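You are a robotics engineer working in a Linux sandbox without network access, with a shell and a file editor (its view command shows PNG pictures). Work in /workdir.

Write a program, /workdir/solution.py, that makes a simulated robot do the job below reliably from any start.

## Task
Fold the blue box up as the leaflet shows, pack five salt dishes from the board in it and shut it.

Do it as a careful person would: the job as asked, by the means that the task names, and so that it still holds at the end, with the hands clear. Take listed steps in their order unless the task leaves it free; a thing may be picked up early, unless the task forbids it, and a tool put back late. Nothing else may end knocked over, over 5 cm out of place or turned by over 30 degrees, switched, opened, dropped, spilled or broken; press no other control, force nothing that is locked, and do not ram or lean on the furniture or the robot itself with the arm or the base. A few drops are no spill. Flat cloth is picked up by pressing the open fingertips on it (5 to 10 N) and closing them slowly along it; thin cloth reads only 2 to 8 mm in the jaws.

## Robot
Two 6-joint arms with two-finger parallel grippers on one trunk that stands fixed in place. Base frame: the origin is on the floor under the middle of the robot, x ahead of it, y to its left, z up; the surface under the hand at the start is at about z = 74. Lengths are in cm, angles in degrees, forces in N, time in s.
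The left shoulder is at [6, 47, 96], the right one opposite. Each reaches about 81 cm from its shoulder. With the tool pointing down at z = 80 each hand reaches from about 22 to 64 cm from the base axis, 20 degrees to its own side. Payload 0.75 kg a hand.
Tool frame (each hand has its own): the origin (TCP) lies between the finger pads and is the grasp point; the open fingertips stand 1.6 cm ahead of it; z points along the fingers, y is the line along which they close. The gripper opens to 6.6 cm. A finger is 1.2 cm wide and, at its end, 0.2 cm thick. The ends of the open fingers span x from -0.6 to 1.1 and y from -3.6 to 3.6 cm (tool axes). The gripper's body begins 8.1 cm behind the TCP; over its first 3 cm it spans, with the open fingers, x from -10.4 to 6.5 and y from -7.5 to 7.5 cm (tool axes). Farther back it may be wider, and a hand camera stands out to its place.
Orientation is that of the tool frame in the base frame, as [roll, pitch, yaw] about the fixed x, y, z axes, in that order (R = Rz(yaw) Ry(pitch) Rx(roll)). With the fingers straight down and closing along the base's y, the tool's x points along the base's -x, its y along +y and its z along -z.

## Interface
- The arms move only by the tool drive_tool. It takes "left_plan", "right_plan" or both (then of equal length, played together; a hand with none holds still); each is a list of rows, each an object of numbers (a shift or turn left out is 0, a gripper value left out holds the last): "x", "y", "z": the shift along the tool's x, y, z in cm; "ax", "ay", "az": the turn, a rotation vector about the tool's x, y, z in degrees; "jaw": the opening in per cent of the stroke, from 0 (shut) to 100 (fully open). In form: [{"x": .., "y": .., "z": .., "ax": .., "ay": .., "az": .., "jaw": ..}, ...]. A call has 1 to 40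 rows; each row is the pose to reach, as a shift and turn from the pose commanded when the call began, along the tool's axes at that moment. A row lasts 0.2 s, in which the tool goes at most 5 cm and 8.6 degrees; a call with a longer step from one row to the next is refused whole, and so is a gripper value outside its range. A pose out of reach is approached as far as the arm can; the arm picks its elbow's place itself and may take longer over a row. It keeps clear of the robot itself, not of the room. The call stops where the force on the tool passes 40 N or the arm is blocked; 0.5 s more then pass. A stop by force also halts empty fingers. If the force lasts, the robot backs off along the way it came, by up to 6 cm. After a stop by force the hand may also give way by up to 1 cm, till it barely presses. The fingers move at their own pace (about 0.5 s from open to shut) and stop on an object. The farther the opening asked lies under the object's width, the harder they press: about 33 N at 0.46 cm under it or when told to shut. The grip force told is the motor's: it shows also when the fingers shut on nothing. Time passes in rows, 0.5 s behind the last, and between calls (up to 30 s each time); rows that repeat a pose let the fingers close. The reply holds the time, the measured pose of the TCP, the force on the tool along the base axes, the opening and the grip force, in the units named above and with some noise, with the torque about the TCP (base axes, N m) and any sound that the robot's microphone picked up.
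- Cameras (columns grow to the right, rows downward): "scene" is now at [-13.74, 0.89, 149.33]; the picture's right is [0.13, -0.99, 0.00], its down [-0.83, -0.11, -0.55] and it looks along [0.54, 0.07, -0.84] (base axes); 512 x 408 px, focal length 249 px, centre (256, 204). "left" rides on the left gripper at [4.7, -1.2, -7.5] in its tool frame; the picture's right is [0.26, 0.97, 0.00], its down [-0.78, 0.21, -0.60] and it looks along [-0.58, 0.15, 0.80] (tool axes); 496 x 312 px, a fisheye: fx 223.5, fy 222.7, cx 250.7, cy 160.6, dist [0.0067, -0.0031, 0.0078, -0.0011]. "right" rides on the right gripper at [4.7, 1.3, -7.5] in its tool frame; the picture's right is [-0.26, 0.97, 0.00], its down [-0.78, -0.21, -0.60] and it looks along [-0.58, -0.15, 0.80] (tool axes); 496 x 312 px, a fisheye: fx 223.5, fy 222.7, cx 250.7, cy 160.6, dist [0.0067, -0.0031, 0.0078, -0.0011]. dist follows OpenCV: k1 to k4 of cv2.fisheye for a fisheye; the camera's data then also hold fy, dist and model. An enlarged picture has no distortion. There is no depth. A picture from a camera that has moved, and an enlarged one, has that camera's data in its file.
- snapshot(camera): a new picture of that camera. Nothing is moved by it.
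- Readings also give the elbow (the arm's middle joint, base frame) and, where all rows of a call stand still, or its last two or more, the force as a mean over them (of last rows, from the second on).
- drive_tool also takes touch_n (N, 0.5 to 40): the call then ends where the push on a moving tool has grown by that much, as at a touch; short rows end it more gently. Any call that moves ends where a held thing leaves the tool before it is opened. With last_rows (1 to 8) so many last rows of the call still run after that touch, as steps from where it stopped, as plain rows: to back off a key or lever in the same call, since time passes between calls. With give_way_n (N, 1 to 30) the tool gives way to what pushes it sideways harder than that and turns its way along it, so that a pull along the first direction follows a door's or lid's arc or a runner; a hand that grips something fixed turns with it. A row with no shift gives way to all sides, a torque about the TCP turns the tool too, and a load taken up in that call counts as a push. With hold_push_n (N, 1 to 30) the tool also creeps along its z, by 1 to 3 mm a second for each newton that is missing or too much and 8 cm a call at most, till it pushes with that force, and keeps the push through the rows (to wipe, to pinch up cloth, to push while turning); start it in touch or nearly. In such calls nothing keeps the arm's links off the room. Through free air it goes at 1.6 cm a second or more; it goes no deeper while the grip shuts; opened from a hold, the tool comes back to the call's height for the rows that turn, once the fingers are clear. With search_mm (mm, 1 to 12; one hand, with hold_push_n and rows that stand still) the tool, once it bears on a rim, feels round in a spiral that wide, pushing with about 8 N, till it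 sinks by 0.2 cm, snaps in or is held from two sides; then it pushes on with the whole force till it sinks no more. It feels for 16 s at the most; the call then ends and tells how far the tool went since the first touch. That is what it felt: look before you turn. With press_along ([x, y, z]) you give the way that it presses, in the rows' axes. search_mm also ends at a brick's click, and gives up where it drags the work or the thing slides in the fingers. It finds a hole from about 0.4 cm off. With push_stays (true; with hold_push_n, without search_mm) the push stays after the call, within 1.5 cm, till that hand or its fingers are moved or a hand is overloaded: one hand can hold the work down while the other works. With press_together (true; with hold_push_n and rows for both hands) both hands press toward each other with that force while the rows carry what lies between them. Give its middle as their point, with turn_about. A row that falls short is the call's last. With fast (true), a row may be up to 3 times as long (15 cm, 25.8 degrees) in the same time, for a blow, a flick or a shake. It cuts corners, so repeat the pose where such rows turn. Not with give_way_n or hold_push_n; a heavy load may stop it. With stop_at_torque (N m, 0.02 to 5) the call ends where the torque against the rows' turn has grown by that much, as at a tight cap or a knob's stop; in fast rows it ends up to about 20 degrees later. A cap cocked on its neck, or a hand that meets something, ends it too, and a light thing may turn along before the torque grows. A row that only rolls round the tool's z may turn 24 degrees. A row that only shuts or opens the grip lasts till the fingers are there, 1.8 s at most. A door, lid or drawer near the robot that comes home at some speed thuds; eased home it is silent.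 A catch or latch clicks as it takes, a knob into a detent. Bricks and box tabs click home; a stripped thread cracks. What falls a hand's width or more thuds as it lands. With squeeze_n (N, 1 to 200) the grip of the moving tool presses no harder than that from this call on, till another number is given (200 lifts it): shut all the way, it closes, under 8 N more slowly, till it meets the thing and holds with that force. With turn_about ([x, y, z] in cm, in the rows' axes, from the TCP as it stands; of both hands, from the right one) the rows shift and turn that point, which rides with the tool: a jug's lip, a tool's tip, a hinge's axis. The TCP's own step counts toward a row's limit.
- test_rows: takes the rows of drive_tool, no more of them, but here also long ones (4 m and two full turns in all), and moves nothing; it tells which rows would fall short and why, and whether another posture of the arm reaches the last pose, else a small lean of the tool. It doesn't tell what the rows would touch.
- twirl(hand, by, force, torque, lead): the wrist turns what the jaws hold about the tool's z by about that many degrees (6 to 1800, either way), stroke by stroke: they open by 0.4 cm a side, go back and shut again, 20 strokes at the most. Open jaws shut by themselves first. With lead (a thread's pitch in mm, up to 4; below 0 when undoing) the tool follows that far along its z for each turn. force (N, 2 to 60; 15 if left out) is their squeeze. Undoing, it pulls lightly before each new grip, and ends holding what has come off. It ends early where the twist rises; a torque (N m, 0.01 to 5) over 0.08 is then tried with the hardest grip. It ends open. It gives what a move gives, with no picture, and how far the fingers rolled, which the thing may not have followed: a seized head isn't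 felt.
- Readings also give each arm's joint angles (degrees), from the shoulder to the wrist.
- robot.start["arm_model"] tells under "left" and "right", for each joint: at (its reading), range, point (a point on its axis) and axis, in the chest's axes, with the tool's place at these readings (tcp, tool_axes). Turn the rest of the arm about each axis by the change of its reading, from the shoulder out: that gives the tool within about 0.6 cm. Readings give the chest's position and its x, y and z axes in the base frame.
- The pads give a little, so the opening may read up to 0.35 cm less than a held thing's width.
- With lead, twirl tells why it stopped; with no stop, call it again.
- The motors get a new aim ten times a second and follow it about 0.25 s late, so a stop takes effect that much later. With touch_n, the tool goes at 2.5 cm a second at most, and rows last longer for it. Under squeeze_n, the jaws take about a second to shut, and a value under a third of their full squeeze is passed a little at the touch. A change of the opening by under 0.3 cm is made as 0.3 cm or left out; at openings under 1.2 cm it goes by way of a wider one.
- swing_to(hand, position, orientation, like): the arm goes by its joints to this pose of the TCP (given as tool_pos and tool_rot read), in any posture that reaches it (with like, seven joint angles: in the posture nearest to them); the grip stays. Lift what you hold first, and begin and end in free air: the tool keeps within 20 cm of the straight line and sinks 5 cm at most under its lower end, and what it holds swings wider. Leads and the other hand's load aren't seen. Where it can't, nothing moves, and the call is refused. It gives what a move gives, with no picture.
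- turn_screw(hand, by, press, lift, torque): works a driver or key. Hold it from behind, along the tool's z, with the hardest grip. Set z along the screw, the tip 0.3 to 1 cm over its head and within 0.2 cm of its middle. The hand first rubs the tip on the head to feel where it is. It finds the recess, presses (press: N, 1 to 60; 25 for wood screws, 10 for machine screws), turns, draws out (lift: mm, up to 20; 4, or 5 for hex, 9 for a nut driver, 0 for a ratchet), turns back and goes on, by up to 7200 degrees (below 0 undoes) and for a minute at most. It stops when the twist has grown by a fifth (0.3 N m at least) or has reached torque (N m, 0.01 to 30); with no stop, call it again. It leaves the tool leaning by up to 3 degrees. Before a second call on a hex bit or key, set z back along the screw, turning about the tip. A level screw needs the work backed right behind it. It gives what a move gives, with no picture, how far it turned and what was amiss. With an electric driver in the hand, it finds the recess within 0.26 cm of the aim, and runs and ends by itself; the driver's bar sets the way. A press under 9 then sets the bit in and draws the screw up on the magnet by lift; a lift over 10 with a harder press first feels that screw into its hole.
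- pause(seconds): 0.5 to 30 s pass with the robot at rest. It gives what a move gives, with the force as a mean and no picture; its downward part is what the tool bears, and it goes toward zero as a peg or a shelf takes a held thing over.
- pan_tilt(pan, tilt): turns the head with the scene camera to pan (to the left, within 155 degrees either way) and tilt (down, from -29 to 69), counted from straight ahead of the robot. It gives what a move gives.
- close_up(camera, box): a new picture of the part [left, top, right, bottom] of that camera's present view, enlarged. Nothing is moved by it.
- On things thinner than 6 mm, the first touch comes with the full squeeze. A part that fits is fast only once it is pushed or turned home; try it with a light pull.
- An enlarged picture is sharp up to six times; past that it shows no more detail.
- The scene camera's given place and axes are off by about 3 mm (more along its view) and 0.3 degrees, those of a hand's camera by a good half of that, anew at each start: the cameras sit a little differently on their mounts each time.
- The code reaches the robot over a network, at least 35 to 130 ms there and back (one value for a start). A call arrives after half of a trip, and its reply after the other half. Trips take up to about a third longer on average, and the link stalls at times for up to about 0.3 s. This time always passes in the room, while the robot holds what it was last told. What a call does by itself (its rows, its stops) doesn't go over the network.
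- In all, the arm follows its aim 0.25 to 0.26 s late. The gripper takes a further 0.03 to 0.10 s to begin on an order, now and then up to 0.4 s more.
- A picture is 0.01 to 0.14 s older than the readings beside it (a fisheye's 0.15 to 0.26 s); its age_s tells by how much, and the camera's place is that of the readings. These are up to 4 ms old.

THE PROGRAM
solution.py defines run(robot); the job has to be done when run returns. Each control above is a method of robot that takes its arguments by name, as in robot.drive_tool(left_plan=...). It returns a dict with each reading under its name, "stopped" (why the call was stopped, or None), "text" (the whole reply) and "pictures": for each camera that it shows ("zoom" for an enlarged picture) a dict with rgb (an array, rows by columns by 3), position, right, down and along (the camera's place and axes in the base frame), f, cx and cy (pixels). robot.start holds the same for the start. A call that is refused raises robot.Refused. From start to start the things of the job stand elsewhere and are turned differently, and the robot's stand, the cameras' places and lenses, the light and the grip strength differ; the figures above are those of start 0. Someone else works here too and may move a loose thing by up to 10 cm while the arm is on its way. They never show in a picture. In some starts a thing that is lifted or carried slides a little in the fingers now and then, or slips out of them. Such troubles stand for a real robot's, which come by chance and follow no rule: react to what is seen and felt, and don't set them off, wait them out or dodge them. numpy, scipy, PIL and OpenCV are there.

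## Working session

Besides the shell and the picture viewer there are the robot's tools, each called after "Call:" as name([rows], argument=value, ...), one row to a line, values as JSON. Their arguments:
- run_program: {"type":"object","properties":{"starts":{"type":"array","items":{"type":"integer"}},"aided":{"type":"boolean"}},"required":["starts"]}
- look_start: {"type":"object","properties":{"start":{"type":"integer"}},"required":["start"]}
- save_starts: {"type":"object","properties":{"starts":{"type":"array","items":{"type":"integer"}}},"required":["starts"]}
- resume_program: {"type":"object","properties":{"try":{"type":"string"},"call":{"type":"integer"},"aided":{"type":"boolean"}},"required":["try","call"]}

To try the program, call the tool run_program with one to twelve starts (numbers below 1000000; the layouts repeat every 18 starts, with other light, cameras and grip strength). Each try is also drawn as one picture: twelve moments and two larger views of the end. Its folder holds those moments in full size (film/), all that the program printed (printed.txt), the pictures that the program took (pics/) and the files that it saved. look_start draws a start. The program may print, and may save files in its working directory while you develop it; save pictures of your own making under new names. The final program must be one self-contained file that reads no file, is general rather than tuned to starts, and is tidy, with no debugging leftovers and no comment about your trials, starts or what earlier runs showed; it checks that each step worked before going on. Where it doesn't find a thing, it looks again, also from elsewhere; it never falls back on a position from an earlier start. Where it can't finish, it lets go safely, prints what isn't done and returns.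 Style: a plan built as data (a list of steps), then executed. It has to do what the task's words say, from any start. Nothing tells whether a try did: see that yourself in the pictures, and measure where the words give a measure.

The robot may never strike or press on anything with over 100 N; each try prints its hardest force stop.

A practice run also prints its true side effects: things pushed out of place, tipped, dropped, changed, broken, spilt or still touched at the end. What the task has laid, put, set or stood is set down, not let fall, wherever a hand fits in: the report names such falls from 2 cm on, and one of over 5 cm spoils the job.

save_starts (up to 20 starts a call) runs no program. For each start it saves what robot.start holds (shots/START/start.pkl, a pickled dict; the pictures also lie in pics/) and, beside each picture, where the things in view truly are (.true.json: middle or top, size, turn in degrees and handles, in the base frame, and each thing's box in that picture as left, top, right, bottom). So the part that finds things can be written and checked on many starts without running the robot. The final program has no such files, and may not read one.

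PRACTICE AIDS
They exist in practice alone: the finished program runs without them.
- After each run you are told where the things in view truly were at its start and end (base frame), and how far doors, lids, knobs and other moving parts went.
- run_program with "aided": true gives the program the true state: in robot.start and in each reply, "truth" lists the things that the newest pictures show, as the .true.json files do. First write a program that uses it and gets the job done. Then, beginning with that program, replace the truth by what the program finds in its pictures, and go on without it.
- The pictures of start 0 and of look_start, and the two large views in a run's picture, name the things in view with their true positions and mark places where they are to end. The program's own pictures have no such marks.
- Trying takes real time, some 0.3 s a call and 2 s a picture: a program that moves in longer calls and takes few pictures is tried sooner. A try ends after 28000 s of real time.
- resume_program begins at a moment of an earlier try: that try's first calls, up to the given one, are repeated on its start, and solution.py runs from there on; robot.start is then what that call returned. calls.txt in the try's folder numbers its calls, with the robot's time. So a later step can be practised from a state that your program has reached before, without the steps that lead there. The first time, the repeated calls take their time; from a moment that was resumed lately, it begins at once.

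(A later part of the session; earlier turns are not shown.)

```bash
cd /workdir; cat src/d_vision.py src/d_with_track.py
```

```text
# ---------------------------------------------------------------- pictures

TABLE_TINT = vec(1.0, 0.896, 0.698)     # red, green and blue of the table where grey is neutral


def blueness(colour):
    return (colour[..., 2] - colour[..., 0]) / (colour[..., 2] + colour[..., 0] + 12)


class View:
    """A picture, its colour cast taken out, with its camera's true frame (columns: right, down, along)."""

    def __init__(self, picture, pose):
        self.pose, self.rgb = pose, picture["rgb"]
        self.focal = vec(picture["f"], picture.get("fy", picture["f"]))
        self.centre = vec(picture["cx"], picture["cy"])
        self.dist = picture["dist"] if picture.get("model") == "fisheye" else None
        table = self.table_colour()
        self.colour = np.float32(self.rgb * TABLE_TINT * 190 / table)
        self.blue, self.hue = self.colour[..., 2] - self.colour[..., 0], blueness(self.colour)
        bright = self.colour.max(2) > 70
        self.card, self.ground = (self.hue > 0.15) & bright, (self.hue < -0.09) & bright

    def table_colour(self):
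        pixels = self.project(np.array(list(product(np.arange(26, 66), np.arange(-50, 40), [74]))))
        colours = self.rgb[tuple(pixels[self.holds(pixels)].astype(int).T[::-1])].astype(float)
        hue, light = blueness(colours), colours.max(1)
        warm = (hue > -0.33) & (hue < -0.1) & (light > 110) & (light < 252)
        if warm.sum() < 15:
            return vec(190, 162, 124)
        return np.median(colours[warm & (hue <= np.percentile(hue[warm], 70))], 0)

    def project(self, points, pose=None):
        local = apply(inverse(self.pose if pose is None else pose), points)
        if self.dist is None:
            return self.centre + self.focal * local[..., :2] / np.maximum(local[..., 2:], 1e-3)
        r = np.maximum(np.linalg.norm(local[..., :2], axis=-1, keepdims=True), 1e-9)
        t = np.arctan2(r, local[..., 2:])
        bent = t * (1 + sum(k * t ** (2 * i + 2) for i, k in enumerate(self.dist)))
        return self.centre + self.focal * local[..., :2] * bent / r

    def rays(self, pixels):
        m = (np.asarray(pixels, float) - self.centre) / self.focal
        if self.dist is None:
            local = np.concatenate([m, np.ones_like(m[..., :1])], -1)
        else:
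            bent = t = np.maximum(np.linalg.norm(m, axis=-1, keepdims=True), 1e-9)
            for _ in range(4):
                t = bent / (1 + sum(k * t ** (2 * i + 2) for i, k in enumerate(self.dist)))
            local = np.concatenate([m / bent * np.sin(t), np.cos(t)], -1)
        return unit(local @ self.pose[:3, :3].T)

    def on_level(self, pixels, z):
        rays, eye = self.rays(pixels), self.pose[:3, 3]
        return eye + rays * (z - eye[2]) / np.minimum(rays[..., 2:], -1e-3)

    def holds(self, pixels, margin=3):
        size = vec(*self.rgb.shape[1::-1])
        ok = np.all((pixels > margin) & (pixels < size - margin), axis=-1)
        if self.dist is not None:
            ok &= np.linalg.norm((pixels - self.centre) / self.focal, axis=-1) < 1.05
        return ok

    @staticmethod
    def sample(layer, pixels):
        return map_coordinates(layer, [pixels[..., 1] - 0.5, pixels[..., 0] - 0.5], order=1, mode="nearest")


def outline_samples(spacing=0.4):
    """Points along every panel's outline on the flat blank: panel, point, direction of the edge, way out."""
    rows = []
    for k, (_, _, _, outline) in enumerate(PANELS.values()):
        corners = np.array(outline, float)
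        for a, b in zip(corners, np.roll(corners, -1, 0)):
            length, along = np.linalg.norm(b - a), unit(b - a)
            out = vec(-along[1], along[0])
            if cv2.pointPolygonTest(corners.astype(np.float32), tuple((a + b) / 2 + 0.02 * out), False) > 0:
                out = -out
            if length > 0.7:
                count = int(length / spacing)
                for t in 0.2 + (length - 0.4) * (np.arange(count) + 0.5) / count:
                    rows.append([k, *(a + t * along), CARD / 2, *along, 0, *out, 0])
    rows = np.array(rows)
    return rows[:, 0].astype(int), rows[:, 1:4], rows[:, 4:7], rows[:, 7:10]


EDGE_PANEL, EDGE_POINT, EDGE_ALONG, EDGE_OUT = outline_samples()


def cast(frames, eye, rays):
    """How far each ray runs to each panel; infinite where it misses."""
    depth = np.full((len(frames), len(rays)), np.inf)
    for k, T in enumerate(frames):
        origin, way = apply(inverse(T), eye), rays @ T[:3, :3]
        for level in (0.0, CARD):
            t = (level - origin[2]) / np.where(np.abs(way[:, 2]) < 1e-9, 1e-9, way[:, 2])
            cell = np.floor(np.clip((origin[:2] + t[:, None] * way[:, :2] + (17, 19)) * GRID, 0,
                                    np.array(PANEL_MASKS.shape[1:]) - 1)).astype(int)
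            hit = (t > 0) & PANEL_MASKS[k, cell[:, 0], cell[:, 1]]
            depth[k] = np.where(hit, np.minimum(depth[k], t), depth[k])
    return depth


def place(frames, panel, points):
    return np.einsum("nij,nj->ni", frames[panel, :3, :3], points) + frames[panel, :3, 3]


def visible_edges(box, view):
    """The box's edge points that the view shows: panel, point on the blank, pixel, the way out in the picture,
    and the panel seen behind (-1 for none)."""
    frames, eye = box.stack(), view.pose[:3, 3]
    turn = frames[EDGE_PANEL, :3, :3]
    to_eye = np.einsum("nji,nj->ni", turn, eye - place(frames, EDGE_PANEL, EDGE_POINT))
    face = np.sign(to_eye[:, 2])
    points = EDGE_POINT + np.outer(np.where((to_eye * EDGE_OUT).sum(1) > 0, -face, face), Z_AXIS) * CARD / 2
    world = place(frames, EDGE_PANEL, points)
    pixels = view.project(world)
    along = unit(view.project(place(frames, EDGE_PANEL, points + 0.02 * EDGE_ALONG)) - pixels)
    normal = np.c_[-along[:, 1], along[:, 0]]
    inward = view.project(place(frames, EDGE_PANEL, EDGE_POINT - 0.3 * EDGE_OUT)) - pixels
    normal *= -np.sign((inward * normal).sum(1))[:, None]
    keep = np.flatnonzero(view.holds(pixels) & ((world - eye) @ view.pose[:3, 2] > 1))
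    panel, points, pixels, normal = EDGE_PANEL[keep], points[keep], pixels[keep], normal[keep]
    distance = np.linalg.norm(world[keep] - eye, axis=1)
    depth = cast(frames, eye, view.rays(np.r_[pixels - normal, pixels + 2.5 * normal]))
    before, behind = depth[:, :len(keep)], depth[:, len(keep):]
    before[panel, np.arange(len(keep))] = np.inf
    seen = (before.min(0) > distance - 0.35) & (behind.min(0) > distance - 0.6)
    behind = np.where(np.isinf(behind.min(0)), -1, behind.argmin(0))
    return panel[seen], points[seen], pixels[seen], normal[seen], behind[seen]


def match_outline(box, view, reach):
    """Where the box's outline against the background lies in the picture, within `reach` pixels of the model's."""
    panel, points, pixels, normal, behind = visible_edges(box, view)
    free = behind < 0
    panel, points, pixels, normal = panel[free], points[free], pixels[free], normal[free]
    steps = np.arange(-reach, reach + 0.1, 0.5)
    line = pixels[:, None] + normal[:, None] * steps[None, :, None]
    n = normal[:, None]
    drop = view.sample(view.blue, line - n) - view.sample(view.blue, line + n)
    drop *= (view.sample(view.hue, line - 2.5 * n) > 0.13) & (view.sample(view.hue, line + 2.5 * n) < -0.04)
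    drop *= view.holds(line)
    best = (drop * (1 - 0.3 * np.abs(steps) / reach)).argmax(1)
    peak = drop[np.arange(len(best)), best]
    weight = np.clip(drop - 0.6 * peak[:, None], 0, None) * (np.abs(steps - steps[best][:, None]) < 2.5)
    shift = (weight * steps).sum(1) / np.maximum(weight.sum(1), 1e-9)
    found = peak > 22
    return panel[found], points[found], (pixels + normal * shift[:, None])[found], normal[found]


def misfit(box, view, match, pose=None):
    panel, points, target, normal = match
    world = place(box.stack(), panel, points)
    return ((view.project(world, pose) - target) * normal).sum(1)


def locate_camera(box, view, reaches=(30, 20, 12, 7, 4, 3)):
    """Correct the view's frame so that the box's outline fits. Returns the matched edge points."""
    for reach in reaches:
        match = match_outline(box, view, reach)
        if len(match[0]) < 30:
            return None
        fit = least_squares(lambda x: np.r_[misfit(box, view, match, view.pose @ nudge(x)), 0.2 * x],
                            np.zeros(6), loss="soft_l1", f_scale=0.3 + reach / 10, max_nfev=15)
        view.pose = view.pose @ nudge(fit.x)
    good = np.abs(misfit(box, view, match)) < 0.8
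    return tuple(m[good] for m in match) if good.sum() >= 60 and good.mean() > 0.7 else None


CELL, MAP_CORNER = 0.5, vec(0, -75)
MAP = np.stack(np.meshgrid(np.arange(0, 95, CELL), np.arange(-75, 55, CELL), indexing="ij"), -1)


def top_view(view, layer, z):
    """A layer of a picture laid out on the map of the level z, zero where the picture ends."""
    pixels = view.project(np.dstack([MAP, np.full(MAP.shape[:2], z)]))
    return (view.sample(layer.astype(np.float32), pixels) * view.holds(pixels)).astype(np.float32)


def match_shape(evidence, inside, yaws, rim, allowed=1.0):
    """Where a shape covers the most evidence and the band around it the least: the mean evidence, and its frame."""
    u, v = np.meshgrid(*[np.arange(-30, 30, CELL)] * 2, indexing="ij")
    padded, best = np.pad(evidence, len(u) // 2), (-np.inf, None)
    for yaw in yaws:
        shape = inside(cosd(yaw) * u + sind(yaw) * v, cosd(yaw) * v - sind(yaw) * u).astype(np.float32)
        band = cv2.dilate(shape, np.ones((2 * rim + 1,) * 2)) - shape
        template = shape / shape.sum() - band / band.sum()
        score = cv2.matchTemplate(padded, template, cv2.TM_CCORR)[:-1, :-1] * allowed
        cell = np.unravel_index(score.argmax(), score.shape)
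        if score[cell] > best[0]:
            best = score[cell], frame(rot_z(yaw), (*MAP[cell], 0))
    return best


def find_blank(view, table):
    """The flat blank, roughly."""
    def blank(x, y):
        return np.any([on_panel(name, np.c_[x.ravel(), y.ravel()]) for name in PANELS], 0).reshape(x.shape)

    score, pose = match_shape(top_view(view, view.card * 1.0 - view.ground, table + CARD), blank, range(-90, 90, 2), 3)
    return Box(shifted(pose, table * Z_AXIS)) if score > 0.7 else None


DISH_COUNT, DISH_RADIUS, DISH_HEIGHT = 5, 2.05, 2.4
BOARD_SIZE, LEAFLET_WIDTH, LEAFLET_SLOPE = vec(16, 25, 1.2), 42.0, 0.25
DISH_POINTS = np.array([(DISH_RADIUS * cosd(a), DISH_RADIUS * sind(a), z) for a in range(0, 360, 20) for z in (1.2, DISH_HEIGHT)])
BOARD_POINTS = block(-BOARD_SIZE[0] / 2, BOARD_SIZE[0] / 2, -BOARD_SIZE[1] / 2, BOARD_SIZE[1] / 2, 0, 0, 0.9)
LEAFLET_POINTS = np.array([(LEAFLET_SLOPE * z, y * LEAFLET_WIDTH, z) for y in np.linspace(-0.5, 0.5, 30) for z in range(0, 40, 2)])
LEAFLET_OUTLINE = np.array([(LEAFLET_SLOPE * z, y * LEAFLET_WIDTH, z) for y, z in np.concatenate(
    [np.linspace(a, b, 8) for a, b in zip(*[np.roll([(-0.5, 0), (0.5, 0), (0.5, 30), (-0.5, 30)], k, 0) for k in (1, 0)])])])


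def disc(radius):
    return cv2.getStructuringElement(cv2.MORPH_ELLIPSE, (2 * radius + 1,) * 2)


def find_dishes(view, level):
    """The middles of the dishes' undersides, taking all to stand on this level: the widest discs in the green,
    to which its pale highlights are counted."""
    red, green, blue = np.moveaxis(np.log(view.colour + 4), 2, 0)
    pale, cell = (green - red > -0.02) & (blue - green < 0.07) & (green > 3.6), 0.125
    deep = pale & (green - red > 0.06) & (2 * green - red - blue > 0.17)
    grid = np.stack(np.meshgrid(np.arange(10, 80, cell), np.arange(-50, 55, cell), indexing="ij"), -1)
    pixels = view.project(np.dstack([grid, np.full(grid.shape[:2], level + 0.72 * DISH_HEIGHT)]))
    pale, deep = [np.uint8((view.sample(np.float32(mask), pixels) > 0.5) & view.holds(pixels, 0)) for mask in (pale, deep)]
    green = cv2.morphologyEx(pale & cv2.dilate(deep, disc(12)), cv2.MORPH_CLOSE, disc(3))
    green = binary_fill_holes(green)
    depth = cv2.GaussianBlur(cv2.distanceTransform(green.astype(np.uint8), cv2.DIST_L2, 5), (0, 0), 3) * cell
    dishes = []
    while depth.max() > 0.55 * DISH_RADIUS:
        near = np.linalg.norm(grid - grid[np.unravel_index(depth.argmax(), depth.shape)], axis=2)
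        top = (near < 1.0) * np.clip(depth - 0.8 * depth.max(), 0, None)
        if deep[near < DISH_RADIUS].mean() > 0.2:
            dishes.append(vec(*np.tensordot(top, grid) / top.sum(), level))
        depth[near < 1.6 * DISH_RADIUS] = 0
    return dishes


def find_clutter(view, table):
    """Points of what lies about and is far redder than the table."""
    red = top_view(view, (view.hue < -0.36) & (view.colour[..., 0] > 120), table) > 0.5
    cells = MAP[cv2.morphologyEx(np.uint8(red), cv2.MORPH_OPEN, disc(2)) > 0][::3]
    return np.c_[cells, np.full(len(cells), table + 3.0)]


def find_board(view, table, around):
    """The frame of the board's top: a dark oblong around a point."""
    darkness = top_view(view, 3 - np.log(view.colour[..., 1] + 10), table + BOARD_SIZE[2])
    near = np.linalg.norm(MAP - around[:2], axis=2)
    darkness = np.clip(darkness - np.median(darkness[near < 8]), -0.5, 0.1)
    _, pose = match_shape(darkness, lambda x, y: (abs(x) < BOARD_SIZE[0] / 2) & (abs(y) < BOARD_SIZE[1] / 2),
                          range(0, 180, 2), 2, near < 7)
    return shifted(pose, (table + BOARD_SIZE[2]) * Z_AXIS)


def find_leaflet(view, box):
    """The frame of the leaflet's lower edge: where the table's colour ends and a white and blue sheet begins."""
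    table = box.pose[2, 3]
    hue, light = top_view(view, view.hue, table), top_view(view, view.colour.min(2), table)
    points = np.c_[MAP.reshape(-1, 2), np.full(hue.size, table)]
    blank = cKDTree(box.points()[0]).query(points)[0].reshape(hue.shape) < 1.2
    sheet = np.clip((hue + 0.11) / 0.04, -1, 1)
    sheet[blank | ((sheet > 0) & (hue < 0.13) & (light < 150))] = 0
    _, pose = match_shape(sheet, lambda x, y: (x > 0) & (x < 4) & (abs(y) < LEAFLET_WIDTH / 2), range(-40, 40, 2), 5,
                          (MAP[..., 0] > 45) & (MAP[..., 0] < 80) & (np.abs(MAP[..., 1] + 10) < 28))
    return shifted(pose, table * Z_AXIS)


def calibrate(box, arms, scene_error, shots):
    """Fit the blank's place, the arms' joint offsets and the cameras' mounts to pictures of the flat blank.
    A shot is (side or None for the scene camera, readings or the given camera frame, view, match)."""
    def unpack(x):
        for k, side in enumerate(SIDES):
            arms[side].offset, arms[side].mount = x[10 + 12 * k:16 + 12 * k], x[16 + 12 * k:22 + 12 * k]
        return Box(box.pose @ frame(rot_z(x[3]), x[:3])), x[4:10]

    weights = []
    for _, _, view, match in shots:
        slope = np.array([misfit(box, view, match, view.pose @ nudge(d)) - misfit(box, view, match)
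                          for d in 0.01 * np.eye(6)]) / 0.01
        spread = np.linalg.inv(slope @ slope.T + 1e-3 * np.eye(6)) * 0.7 ** 2
        weights.append(np.linalg.inv(np.linalg.cholesky(spread + np.diag([0.03] * 3 + [0.08] * 3) ** 2)))
    prior = np.r_[50, 50, 0.15, 50, 0.3, 0.3, 0.5, [0.3] * 3, np.tile([1.5, 1, 1.5, 4, 4, 4] + [0.18] * 6, 2)]

    def errors(x):
        moved, error = unpack(x)
        out = []
        for (side, given, view, _), weight in zip(shots, weights):
            eye = given @ nudge(error) if side is None else arms[side].eye(given)
            step = inverse(inverse(box.pose) @ view.pose) @ inverse(moved.pose) @ eye
            out.append(weight @ np.r_[step[:3, 3], rotvec(step[:3, :3])])
        return np.r_[np.concatenate(out), x / prior]

    fit = least_squares(errors, np.zeros(34), loss="soft_l1", f_scale=2.0, x_scale=np.minimum(prior, 1))
    moved, scene_error[:] = unpack(fit.x)
    return moved, np.sqrt((fit.fun[:6 * len(shots)].reshape(-1, 6) ** 2).mean(1))


# ---------------------------------------------------------------- following the box

def rim_samples(spacing=0.55):
    """Points along the panels' edges, each crease once: panel, point, direction, and whether it is on the crease."""
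    rows = []
    for k, (name, (parent, point, axis, outline)) in enumerate(PANELS.items()):
        corners = np.array(outline, float)
        for a, b in zip(corners, np.roll(corners, -1, 0)):
            count = int(np.linalg.norm(b - a) / spacing)
            for p in (a + (b - a) * (i + 0.5) / count for i in range(count)):
                beside = p + 0.1 * np.array([(1, 0), (-1, 0), (0, 1), (0, -1)])
                joined = [other for other in PANELS if other != name and on_panel(other, beside).any()]
                if not joined or parent in joined:
                    rows.append([k, *p, CARD / 2, *unit(b - a), 0, bool(joined)])
    rows = np.array(rows)
    return rows[:, 0].astype(int), rows[:, 1:4], rows[:, 4:7], rows[:, 7] > 0


def face_corners():
    """The panels' outlines in short pieces, since a fisheye bends them: panel and point."""
    rows = []
    for k, (_, _, _, outline) in enumerate(PANELS.values()):
        corners = np.array(outline, float)
        for a, b in zip(corners, np.roll(corners, -1, 0)):
            rows += [[k, *p, 0] for p in np.linspace(a, b, int(np.linalg.norm(b - a) / 2.5) + 1, endpoint=False)]
    return np.array(rows)[:, 0].astype(int), np.array(rows)[:, 1:]


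RIM_PANEL, RIM_POINT, RIM_ALONG, RIM_CREASE = rim_samples()
FACE_PANEL, FACE_POINT = face_corners()
FACE_STARTS = np.flatnonzero(np.diff(FACE_PANEL)) + 1


class Evidence:
    """What a view tells for and against a shape of the box. Grey, the colour of the robot, tells nothing."""

    def __init__(self, view, middle, leaflet):
        self.view, self.eye, self.weight = view, view.pose[:3, 3], 1.0 if view.dist is None else 0.4
        scale = min(view.focal[0] / np.linalg.norm(middle - self.eye), 16.0)
        hue, light = [cv2.GaussianBlur(layer, (0, 0), 0.7) for layer in (view.hue, view.colour.max(2))]
        card = cv2.morphologyEx(np.clip((hue - 0.11) / 0.1, 0, 1), cv2.MORPH_CLOSE, disc(3))
        printed = cv2.fillPoly(np.zeros(hue.shape, np.float32), [np.int32(view.project(leaflet))], 1)
        plain = np.maximum(np.clip((-0.07 - hue) / 0.05, 0, 1) * np.clip((light - 65) / 30, 0, 1), printed * (light > 170))
        self.area = np.float32(card * (1 - printed) - plain * (1 - card)) / scale ** 2
        self.within = cv2.erode(card, disc(2)) * (1 - printed)
        smooth = cv2.GaussianBlur(np.log(view.colour + 20), (0, 0), 0.6)
        down, right = [slope * self.within[..., None] for slope in np.gradient(smooth, axis=(0, 1))]
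        self.grain = cv2.GaussianBlur(np.dstack([(a * b).mean(2) for a, b in ((down, down), (right, right), (down, right))]),
                                      (0, 0), 1.2)

    def covered(self, frames, eyes):
        """The card that the panels cover less the table that they cover, in square cm."""
        corners = place(frames, FACE_PANEL, FACE_POINT + np.outer(eyes[FACE_PANEL, 2] > 0, CARD * Z_AXIS))
        mask = np.zeros(self.area.shape, np.uint8)
        for outline in np.split(np.int32(16 * np.clip(self.view.project(corners), -3e3, 3e3) - 8), FACE_STARTS):
            cv2.fillPoly(mask, [outline], 1, shift=4)
        return cv2.mean(self.area, mask)[0] * cv2.countNonZero(mask)

    def edges(self, frames, eyes):
        """How well the panels' unhidden edges agree with the lines within the card."""
        points = place(frames, RIM_PANEL, RIM_POINT)
        pixels = self.view.project(points)
        keep = np.flatnonzero(self.view.holds(pixels))
        keep = keep[self.within[pixels[keep, 1].astype(int), pixels[keep, 0].astype(int)] > 0.5]
        sights = (points[keep] - self.eye) @ frames[:, :3, :3]
        share = (CARD / 2 - eyes[:, 2:]) / np.where(sights[..., 2] == 0, 1e-9, sights[..., 2])
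        cell = np.clip((eyes[:, None, :2] + share[..., None] * sights[..., :2] + (17, 19)) * GRID, 0,
                       np.array(PANEL_MASKS.shape[1:]) - 1).astype(int)
        before = (share > 0) & ((1 - share) * np.linalg.norm(sights[0], axis=1) > 0.4)
        keep = keep[~(before & PANEL_MASKS[np.arange(len(frames))[:, None], cell[..., 0], cell[..., 1]]).any(0)]
        if not len(keep):
            return 0.0
        ahead = place(frames, RIM_PANEL[keep], RIM_POINT[keep] + 0.1 * RIM_ALONG[keep])
        u, v = unit(self.view.project(ahead) - pixels[keep]).T
        grain = cv2.remap(self.grain, np.float32(pixels[keep] - 0.5)[None], None, cv2.INTER_LINEAR)[0]
        across = np.sqrt(np.maximum(grain[:, 0] * u * u + grain[:, 1] * v * v - 2 * grain[:, 2] * u * v, 0))
        return (across / (across + 0.08) - np.where(RIM_CREASE[keep], 0.15, 0.3)).sum()

    def score(self, frames, edges=0.5):
        eyes = np.einsum("kji,kj->ki", frames[:, :3, :3], self.eye - frames[:, :3, 3])
        return self.weight * (self.covered(frames, eyes) + edges * self.edges(frames, eyes))

    def misfit(self, box):
        """The area in which the picture and the box's outline disagree."""
        return np.maximum(self.area, 0).sum() - self.score(box.stack(), 0) / self.weight


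CREASE_RANGES = {"side": (-5, 115), "ear": (-70, 115), "front": (-5, 100), "top": (-10, 110), "inner": (-10, 115),
                 "back": (-5, 100), "lid": (-10, 105), "wing": (-20, 115), "tuck": (-25, 115)}
CHAINS = (("front", "top"), ("top", "inner"), ("back", "lid"), ("lid", "tuck"))


def follow_box(box, evidence, expect, far=False):
    """The place and shape of the box that fit the evidence best. Creases keep their angles, or take the expected
    ones, unless the pictures speak against it. A state is the shift in x and y, the turn, and the angles."""
    old, new = [vec(0, 0, 0, *[each.angles[name] for name in CREASES]) for each in (box, box.folded(expect))]
    loose = np.array([bool(expect)] * 3 + [name in expect for name in CREASES])
    low, high = np.array([(-15, 15), (-15, 15), (-60, 60)] + [CREASE_RANGES[name.split()[-1]] for name in CREASES]).T
    ways = np.diag([1, 1, 4] + [10] * len(CREASES))
    placing, folding, worked = ways[:3], ways[3:], ways[3:][loose[3:]]
    pairs = [folding[CREASES.index(a)] - share * folding[CREASES.index(b)] for a, b in CHAINS for share in (1, 2)]

    def shape(x):
        return Box(box.pose @ frame(rot_z(x[2]), (*x[:2], 0)), zip(CREASES, x[3:]))

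    def rated(x):
        frames, change = shape(x).stack(), (x - new) / ways.diagonal()
        doubt = np.where(loose, 0.25 * np.log1p((change / 1.2) ** 2), 0.8 * np.log1p((change / 0.3) ** 2))
        return sum(each.score(frames) for each in evidence) - doubt.sum(), tuple(x)

    def attempt(best, moves):
        return max([best] + [rated(x) for x in best[1] + moves if np.all((x >= low) & (x <= high))])

    def scan(best, ways, reach, step):
        for way in ways:
            best = attempt(best, np.outer(np.arange(-reach, reach + step / 2, step), way))
        return best

    def climb(best, ways, sizes):
        for size in sizes:
            was = -np.inf
            while best[0] > was + 0.05:
                was = best[0]
                for way in ways:
                    best = attempt(best, np.outer((-size, size), way))
        return best

    best = max(rated(new), rated(old))
    if far:
        best = attempt(best, np.array(list(product(*[np.arange(-12, 13, 3)] * 2, (-6, -3, 0, 3, 6)))) @ placing)
    starts = {best, climb(best, placing, (2.4, 0.8, 0.3))}
    best = max(climb(scan(start, worked, 15, 0.35), [*folding, *placing], (0.3,)) for start in starts)
    if expect or far:
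        best = scan(climb(best, [*worked, *placing], (0.15,)), [*folding, *pairs], 10 if far else 3.6, 0.4)
    best = climb(climb(best, [*ways, *pairs], (0.15,)), [*placing, *worked], (0.06,))
    return shape(vec(*best[1]))
```

```bash
cd /workdir; cat src/e_rig.py src/e_watch.py src/f_bench.py
```

```text
# ---------------------------------------------------------------- moving

FREE, LOADED, PRESSING = np.ones(6), vec(0, 1, 1, 0, 0, 0), np.zeros(6)     # the joints that correct their aims
ROW_KEYS = ("x", "y", "z", "ax", "ay", "az")
OTHER = {"left": "right", "right": "left"}

# A place on a hand's way: the fingertips' frame, the opening, the push, and the box's shape at that moment.
Way = namedtuple("Way", "pose gap force box", defaults=(np.zeros(3), None))


class Blocked(Trouble):
    """A move was stopped on its way."""


def plan_rows(arm, aims, gaps):
    """The rows for these aims, long steps split, and for each row the aim that it leads to."""
    rows, index, last = [], [], arm.command
    for k, (q, gap) in enumerate(zip(aims, gaps)):
        pose = arm.tool(q)
        distance, angle = apart(last, pose)
        count = int(max(distance / 4.7, angle / 8.2)) + 1
        for part in range(1, count + 1):
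            step = inverse(arm.command) @ blend(last, pose, part / count)
            rows.append(dict(zip(ROW_KEYS, map(float, np.r_[step[:3, 3], rotvec(step[:3, :3])])),
                             jaw=float(np.clip(100 * gap / STROKE, 0, 100))))
            index.append(k)
        last = pose
    return rows, index


class Rig:
    """Both arms, moved one at a time along tracks of (readings, opening, push)."""

    def __init__(self, robot):
        self.robot = robot
        self.arms = {side: Arm(side, robot.start) for side in SIDES}
        self.heard, self.slipped = "", False

    def take(self, reply):
        for arm in self.arms.values():
            arm.read(reply)
        self.heard += "".join(re.findall(r"heard:(.*)", reply["text"]))

    def wait(self, seconds):
        self.take(self.robot.pause(seconds=seconds))

    def drive(self, side, track, mode):
        """One call. Returns the number of the track's points that were reached."""
        arm = self.arms[side]
        path, gaps, forces = zip(*track)
        aims, before = arm.aims(path, forces), arm.joints
        rows, index = plan_rows(arm, aims, gaps)
        reply = self.robot.drive_tool(**{side + "_plan": rows})
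        self.take(reply)
        short = re.search(r"out of reach.*?row (\d+)", reply["text"])
        if not reply["stopped"] and not short:
            arm.command, arm.opening, arm.push = arm.tool(aims[-1]), gaps[-1], forces[-1]
            arm.strain = aims[-1] - arm.joints - arm.lead(arm.goal)
            arm.learn(before, mode)
            return len(track)
        self.slipped = "left the tool" in (reply["stopped"] or "")
        row = short or re.search(r"row (\d+)", reply["stopped"])
        last = index[min(int(row.group(1)), len(index)) - 1] if row else len(track) - 1
        arm.goal, arm.opening, arm.push = arm.joints, gaps[last], np.zeros(3)
        arm.command = arm.tool(arm.joints + arm.lead(arm.joints))
        if reply["stopped"]:
            for each in self.arms.values():
                each.resign()
        if short:
            raise Blocked(f"the {side} hand cannot reach its way")
        return int(np.argmin([apart(arm.tip(q), arm.tip())[0] for q in path[:last + 1]]))

    def play(self, side, track, mode, stops=2):
        """Follow a track; after a stop by force the other hand takes up its work again and the rest goes slower."""
        while track:
            done = self.drive(side, track[:34], mode)
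            stopped, track = done < len(track[:34]), track[done:]
            if stopped:
                other = self.arms[OTHER[side]]
                self.drive(OTHER[side], [(other.goal, other.opening, share * other.push) for share in (0.3, 0.7, 1)],
                           PRESSING)
                stops -= 0.3 if self.slipped else 1
                if stops < 0:
                    raise Blocked(f"the {side} hand meets too much force")
            if stopped and not self.slipped:
                starts = [self.arms[side].goal] + [point[0] for point in track]
                track = [(q, *point[1:]) for start, point in zip(starts, track)
                         for q in ((start + point[0]) / 2, point[0])]

    def track(self, side, ways, speed):
        arm = self.arms[side]
        last, q, track = Way(arm.tip(arm.goal), arm.opening, arm.push), arm.goal, []
        for way in ways:
            distance, angle = apart(last.pose, way.pose)
            seconds = max(distance / speed, angle / 25, abs(way.gap - last.gap) / 8,
                          np.linalg.norm(way.force - last.force) / 20)
            for t in np.linspace(0, 1, max(1, int(np.ceil(seconds / 0.2))) + 1)[1:]:
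                q = arm.joints_for(blend(last.pose, way.pose, t))
                if q is None:
                    raise Blocked(f"the {side} hand cannot reach its way")
                track.append((q, last.gap + t * (way.gap - last.gap), last.force + t * (way.force - last.force)))
            last = way
        return track

    def go(self, side, ways, speed=10.0, mode=FREE, settle=0, dwell=0):
        """Move straight from way to way; returns by how much the fingertips miss the last one."""
        arm, track = self.arms[side], self.track(side, ways, speed)
        self.play(side, track + track[-1:] * dwell, mode)
        for _ in range(settle):
            if apart(arm.tip(), ways[-1].pose)[0] > 0.1:
                self.play(side, track[-1:], mode)
        return arm.tip()[:3, 3] - ways[-1].pose[:3, 3]


# ---------------------------------------------------------------- keeping clear

PLATE_EDGE, PLATE_TOP = 17.5, 83.3      # the plate that the arms stand on
AMPLE = 1.5                             # clearance that counts as enough


def arm_cloud(arm, ways):
    """What an arm takes up along its ways: points of the hand and of the forearm's axis."""
    return (np.concatenate([apply(way.pose, hand_points(way.gap)) for way in ways]),
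            np.concatenate([arm.limbs(arm.joints_for(way.pose)) for way in ways]))


def clearance(arm, ways, table, things, other=None, touched=(), needed=-np.inf):
    """The least room that an arm has along its ways, in cm, its ease counted in; ends early once below `needed`.
    `things` are points to keep off, `other` is the other arm's cloud; the fingers may meet the `touched` panels."""
    least = AMPLE
    postures = [arm.joints_for(way.pose) for way in ways]
    if any(q is None for q in postures):
        return -np.inf
    least = min(least, AMPLE * min(arm.ease(q) for q in postures))
    for way, q in zip(ways, postures):
        if least < needed:
            break
        limbs, points = arm.limbs(q), apply(way.pose, hand_points(way.gap))
        middle = apply(way.pose, (0, 0, -10))
        rooms = [np.maximum(points[:, 0] - PLATE_EDGE, points[:, 2] - PLATE_TOP).min() - 0.7,
                 points[-len(BODY):, 2].min() - table]
        cloud = things if other is None else np.r_[things, other[0]]
        near = cloud[np.linalg.norm(cloud - middle, axis=1) < 16]
        if len(near):
            rooms.append(np.min(hand_distance(way.pose, way.gap, near)))
        if other is not None:
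            rooms.append(np.min(hand_distance(way.pose, way.gap, other[1])) - LINK_RADIUS)
            rooms.append(cdist(limbs, other[1]).min() - 2 * LINK_RADIUS)
        rooms.append(cdist(limbs, cloud[::3]).min() - LINK_RADIUS)
        if way.box is not None:
            card, meant = way.box.points(touched)
            fingers, body = hand_distance(way.pose, way.gap, card)
            rooms += [body.min(), fingers[~meant].min() + (0.0 if not touched else 0.2 if "floor" == touched[0] else 1.0)]
        least = min(least, *rooms)
    return least


# ---------------------------------------------------------------- looking

class Watcher(Rig):
    """The arms with what the cameras tell of the table."""

    def __init__(self, robot):
        super().__init__(robot)
        self.table, self.box, self.board, self.leaflet = 74.0, None, None, None
        self.loose, self.packed = [], []        # dishes on the table or the board, and dishes in the box's axes
        self.clutter, self.pushed = np.zeros((0, 3)), np.zeros(3)       # what lies about; how far the board was moved
        self.things = np.zeros((1, 3))          # points of all that the hands and the box must keep off
        self.scene_error = np.zeros(6)
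        self.scene = self.scene_view(robot.start["pictures"]["scene"])

    def note(self, *what):
        pass

    def check(self, side):
        pass

    def scene_view(self, picture):
        return View(picture, camera_frame(picture) @ nudge(self.scene_error))

    def overview(self):
        self.scene = self.scene_view(self.robot.snapshot(camera="scene")["pictures"]["scene"])
        return self.scene

    def zoom(self, points, margin=3.0):
        """An enlarged picture from the scene camera that holds these points."""
        pixels, size = self.scene.project(points), vec(*self.scene.rgb.shape[1::-1])
        border = margin * self.scene.focal[0] / np.linalg.norm(np.mean(points, 0) - self.scene.pose[:3, 3])
        half = size / 2 * np.clip(((np.ptp(pixels, axis=0) + 2 * border) / size).max(), 1 / 6, 1)
        middle = np.clip((pixels.min(0) + pixels.max(0)) / 2, half, size - half)
        part = [int(v) for v in np.r_[middle - half, middle + half]]
        return self.scene_view(self.robot.close_up(camera="scene", box=part)["pictures"]["zoom"])

    def hand_view(self, side):
        self.wait(0.5)
        arm = self.arms[side]
        return View(self.robot.snapshot(camera=side)["pictures"][side], arm.eye(arm.joints))

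    def take_stock(self, without=None, board=True):
        dishes = [dish for dish in self.loose if dish is not without] + [self.box.at(*dish) for dish in self.packed]
        movable = [apply(self.board, BOARD_POINTS)] + [dish + DISH_POINTS for dish in dishes]
        self.things = np.concatenate([self.clutter, apply(self.leaflet, LEAFLET_POINTS)] + movable * board)

    def dishes_in(self, view):
        """The dishes that a view shows, each on the level of what it stands on."""
        eye, dishes = view.pose[:3, 3], find_dishes(view, self.board[2, 3])
        for k, dish in enumerate(dishes):
            if np.any(np.abs(apply(inverse(self.board), dish)[:2]) > BOARD_SIZE[:2] / 2):
                sight = dish + 0.72 * DISH_HEIGHT * Z_AXIS - eye
                dishes[k] = dish + sight * (self.table + CARD - dish[2]) / sight[2]
        return dishes

    def count_dishes(self):
        """See which dishes are in the box and where the others stand."""
        around = np.r_[apply(self.board, BOARD_POINTS), self.box.at(0, HALF_Y, 0)[None], self.box.at(0, -HALF_Y, 0)[None]]
        for margin in (9, 20):
            dishes = self.dishes_in(self.zoom(around, margin))
            if len(dishes) == DISH_COUNT:
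                break
        local = [apply(inverse(self.box.pose), dish) for dish in dishes]
        inside = [abs(x) < HALF_X and abs(y) < HALF_Y for x, y, _ in local]
        self.packed = [dish for dish, packed in zip(local, inside) if packed]
        self.loose = [dish for dish, packed in zip(dishes, inside) if not packed]
        self.take_stock()

    def track_box(self, views, expect, far):
        """Fit the box to some views; tells by how much the first of them disagrees with it."""
        evidence = [Evidence(view, self.box.pose[:3, 3], apply(self.leaflet, LEAFLET_OUTLINE)) for view in views]
        self.box = follow_box(self.box, evidence, expect, far)
        return evidence[0].misfit(self.box)

    def look(self, expect=None):
        """See where the box lies and how it is folded; `expect` are the angles that the last step should have left."""
        far, expect = False, expect or {}
        for allowed in (14, 14, 25, 40, 40):
            before, card = self.box.pose, np.r_[self.box.points()[0], self.box.folded(expect).points()[0]]
            near = [side for side, arm in self.arms.items() if expect and cdist(card, [arm.tip()[:3, 3]]).min() < 14]
            views = [self.zoom(card, 14 if far else 3)] + [self.hand_view(side) for side in near]
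            agrees = self.track_box(views, expect, far) < allowed
            if agrees and not far and apart(before, self.box.pose)[0] < 2.5:
                return
            far = not agrees and not far
        raise Trouble("the box is not seen as it should be")
# ---------------------------------------------------------------- the work bench

# A piece of work for one hand: the ways in, through the work and out again, and the panels that it may touch.
Stroke = namedtuple("Stroke", "enter work leave touched")
ROOMY = 1.0         # a posture with this clearance is taken without a further search


def all_ways(stroke):
    return stroke.enter + stroke.work + stroke.leave


def flipped(stroke, turn):
    """The same stroke with the hand turned about its fingers."""
    def flip(ways):
        return [way._replace(pose=way.pose @ frame(rot_z(turn))) for way in ways]

    return Stroke(flip(stroke.enter), flip(stroke.work), flip(stroke.leave), stroke.touched)


class Moved(Trouble):
    """A thing is no longer where the step was planned for."""


class Cramped(Trouble):
    """A hand has no room for its work where the box is now."""


class Bench(Watcher):
    """Hands that find their way among the things on the table."""

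    def __init__(self, robot):
        super().__init__(robot)
        self.holding = dict.fromkeys(SIDES)     # the way at which a hand presses on the card

    def here(self, side):
        arm = self.arms[side]
        return Way(arm.tip(arm.goal), arm.opening)

    def room(self, side, ways, other=None, touched=(), needed=-np.inf):
        return clearance(self.arms[side], ways, self.table, self.things, other, touched, needed)

    def choose(self, side, make, variants, other=None, enough=ROOMY, least=-0.3):
        """The first variant whose stroke has room enough, else the one with the most."""
        best = (least, None)
        for variant in variants:
            stroke = make(*variant)
            room = self.room(side, all_ways(stroke), other, stroke.touched, best[0])
            if room > best[0]:
                best = room, variant
            if room >= enough:
                break
        if best[1] is None:
            raise Cramped(f"the {side} hand has no room for its work")
        self.note(side, make.__name__, best)
        return best[1]

    def above(self, way, height=7.0):
        """The same way with the lower fingertip lifted to a height over the table."""
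        lowest = way.pose[2, 3] - abs(way.pose[2, 1]) * way.gap / 2
        return Way(shifted(way.pose, max(1.0, self.table + height - lowest) * Z_AXIS), way.gap, box=way.box)

    def route(self, side, goal):
        """The roomiest of some routes through the air, with its clearance."""
        arm, start = self.arms[side], self.here(side)
        q0, q1 = arm.goal, arm.joints_for(goal.pose)
        other = arm_cloud(self.arms[OTHER[side]], [self.here(OTHER[side])])
        count = int(max(apart(start.pose, goal.pose)[0] / 2.5, np.abs(q1 - q0).max() / 8)) + 3
        best = (-np.inf, None)
        for lift, straight in product((0, 4, 9, 15), (1, 0)):
            ways = []
            for t in np.linspace(0, 1, count + 1)[1:]:
                pose = arm.tip(q0 + t * (q1 - q0))
                line = start.pose[:3, 3] + t * (goal.pose[:3, 3] - start.pose[:3, 3])
                rise = lift * min(1, 4 * t, 4 - 4 * t) * Z_AXIS
                ways.append(Way(shifted(pose, straight * (line - pose[:3, 3]) + rise), goal.gap, box=self.box))
            room = self.room(side, ways[:-1], other, needed=best[0])
            if room > best[0]:
                best = room, ways
            if room >= ROOMY:
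                break
        return best

    def travel(self, side, goal):
        self.let_go(side)
        room, ways = self.route(side, goal)
        if room < 0.3 and not self.holding[OTHER[side]]:
            self.park(OTHER[side])
            room, ways = self.route(side, goal)
        if room < -0.3:
            raise Cramped(f"the {side} hand finds no way through")
        self.go(side, ways, speed=14)

    def approach(self, side, goal):
        """Travel, and see that the box is still in its place."""
        planned = self.box.pose
        self.travel(side, goal)
        self.look()
        distance, angle = apart(planned, self.box.pose)
        if distance > 1.2 or angle > 5:
            raise Moved("the box keeps moving")

    def park(self, side):
        """Take a hand out of the way, and out of the scene camera's view of the box."""
        s = SIGN[side]
        goal = Way(frame(hand(-30 * s), (36, 48 * s, self.table + 17)), self.arms[side].opening)
        if apart(self.here(side).pose, goal.pose)[0] > 1:
            self.let_go(side)
            self.go(side, self.route(side, goal)[1], speed=14)

    def park_both(self):
        for side in reversed(SIDES):
            self.park(side)

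    # -------------------------------------------- holding the card down

    def pressing(self, x, y, heading, lean, bank, gap, boxes, touched, z=CARD):
        """Fingertips on the card that lies on the table, while the box takes the given shapes."""
        pose = frame(self.box.hand(heading, lean, bank), self.box.at(x, y, z))
        pose = shifted(pose, (pose[2, 3] - apply(pose, hand_points(gap))[:, 2].min()) * Z_AXIS)
        down = Way(pose, gap, box=self.box)
        return Stroke([self.above(down), self.above(down, z + 1.0)], [down._replace(box=box) for box in boxes], [], touched)

    def press(self, side, stroke, force):
        other = arm_cloud(self.arms[OTHER[side]], [self.here(OTHER[side])])
        if self.room(side, [way._replace(box=None) for way in stroke.enter], other) < ROOMY:
            self.park(OTHER[side])
        self.approach(side, stroke.enter[0])
        self.go(side, stroke.enter[1:], settle=1)
        down = stroke.work[0]
        self.go(side, [down, Way(down.pose, down.gap, -force * Z_AXIS)], speed=2, mode=PRESSING)
        self.holding[side] = stroke

    def let_go(self, side):
        stroke, self.holding[side] = self.holding[side], None
        if stroke:
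            self.go(side, stroke.enter[::-1], speed=12, mode=PRESSING)

    def bearing(self, side, point):
        """The way from an arm's shoulder to a point, in degrees from the box's x."""
        way = (point - self.arms[side].shoulder) @ self.box.pose[:3, :3]
        return np.degrees(np.arctan2(way[1], way[0]))

    def hold_for(self, worker, stroke, spots, panels=(), force=15.0):
        """Let the other hand hold the card down at the first of the spots that leaves room for the stroke."""
        side, touched = OTHER[worker], ("floor", *panels)
        other = arm_cloud(self.arms[worker], all_ways(stroke)[::2] + stroke.work[-1:])
        boxes = [way.box for way in stroke.work[::-4]]
        now = self.holding[side]
        if now and now.touched == touched and min(
                np.linalg.norm(now.work[0].pose[:3, 3] - self.box.at(*spot, CARD)) for spot in spots) < 1.5:
            if self.room(side, [now.work[0]._replace(box=box) for box in boxes], other, touched) >= 0.7 * ROOMY:
                return

        def holder(gap, spot, turn, lean):
            return self.pressing(*spot, self.bearing(side, self.box.at(*spot, 0)) + turn, lean, 0, gap, boxes, touched)

        variant = self.choose(side, holder, product((STROKE, 3.5), spots, (0, 25, -25, 50, -50), (12, 24, 30, 36, 42, 0)), other)
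        self.let_go(worker)
        self.press(side, holder(*variant), force)

    # -------------------------------------------- folding with one finger

    def finger_way(self, box, name, spot, R, which, gap=STROKE, off=0.0):
        """One finger at a panel's outer face, or `off` from it, and above the table."""
        pose = shifted(touching(box, name, spot, R, which, gap), -off * box.frames()[name][:3, 2])
        lowest = apply(pose, finger(which, gap)[:14])[:, 2].min()
        return Way(shifted(pose, max(0.0, self.table + 0.2 - lowest) * Z_AXIS), gap, box=box)

    def begin(self, side, make, variant, speed=10.0):
        """Bring a hand to the start of its work, by a last look from close above it."""
        self.approach(side, make(*variant).enter[0])
        stroke = make(*variant)
        self.go(side, stroke.enter, speed=speed, settle=1)
        return stroke

    def perform(self, side, make, variant, wait, speed=4.0):
        stroke = self.begin(side, make, variant)
        self.go(side, stroke.work, speed=speed, mode=LOADED)
        self.wait(wait)
        self.check(side)
        self.go(side, stroke.leave, speed=8, mode=LOADED)

    def retreat(self, side):
        """Let go of whatever a hand has, and draw it back along its fingers and up."""
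        if self.holding[side]:
            return self.let_go(side)
        arm = self.arms[side]
        now = Way(arm.tip(), min(STROKE, arm.gap + 1.2))
        arm.goal = arm.joints
        back = Way(now.pose @ frame(p=(0, 0, -4)), now.gap)
        ways = [way for way in (now, back, self.above(back, 12)) if self.room(side, [way]) > -0.5]
        self.go(side, ways or [now], speed=6, mode=PRESSING)
```

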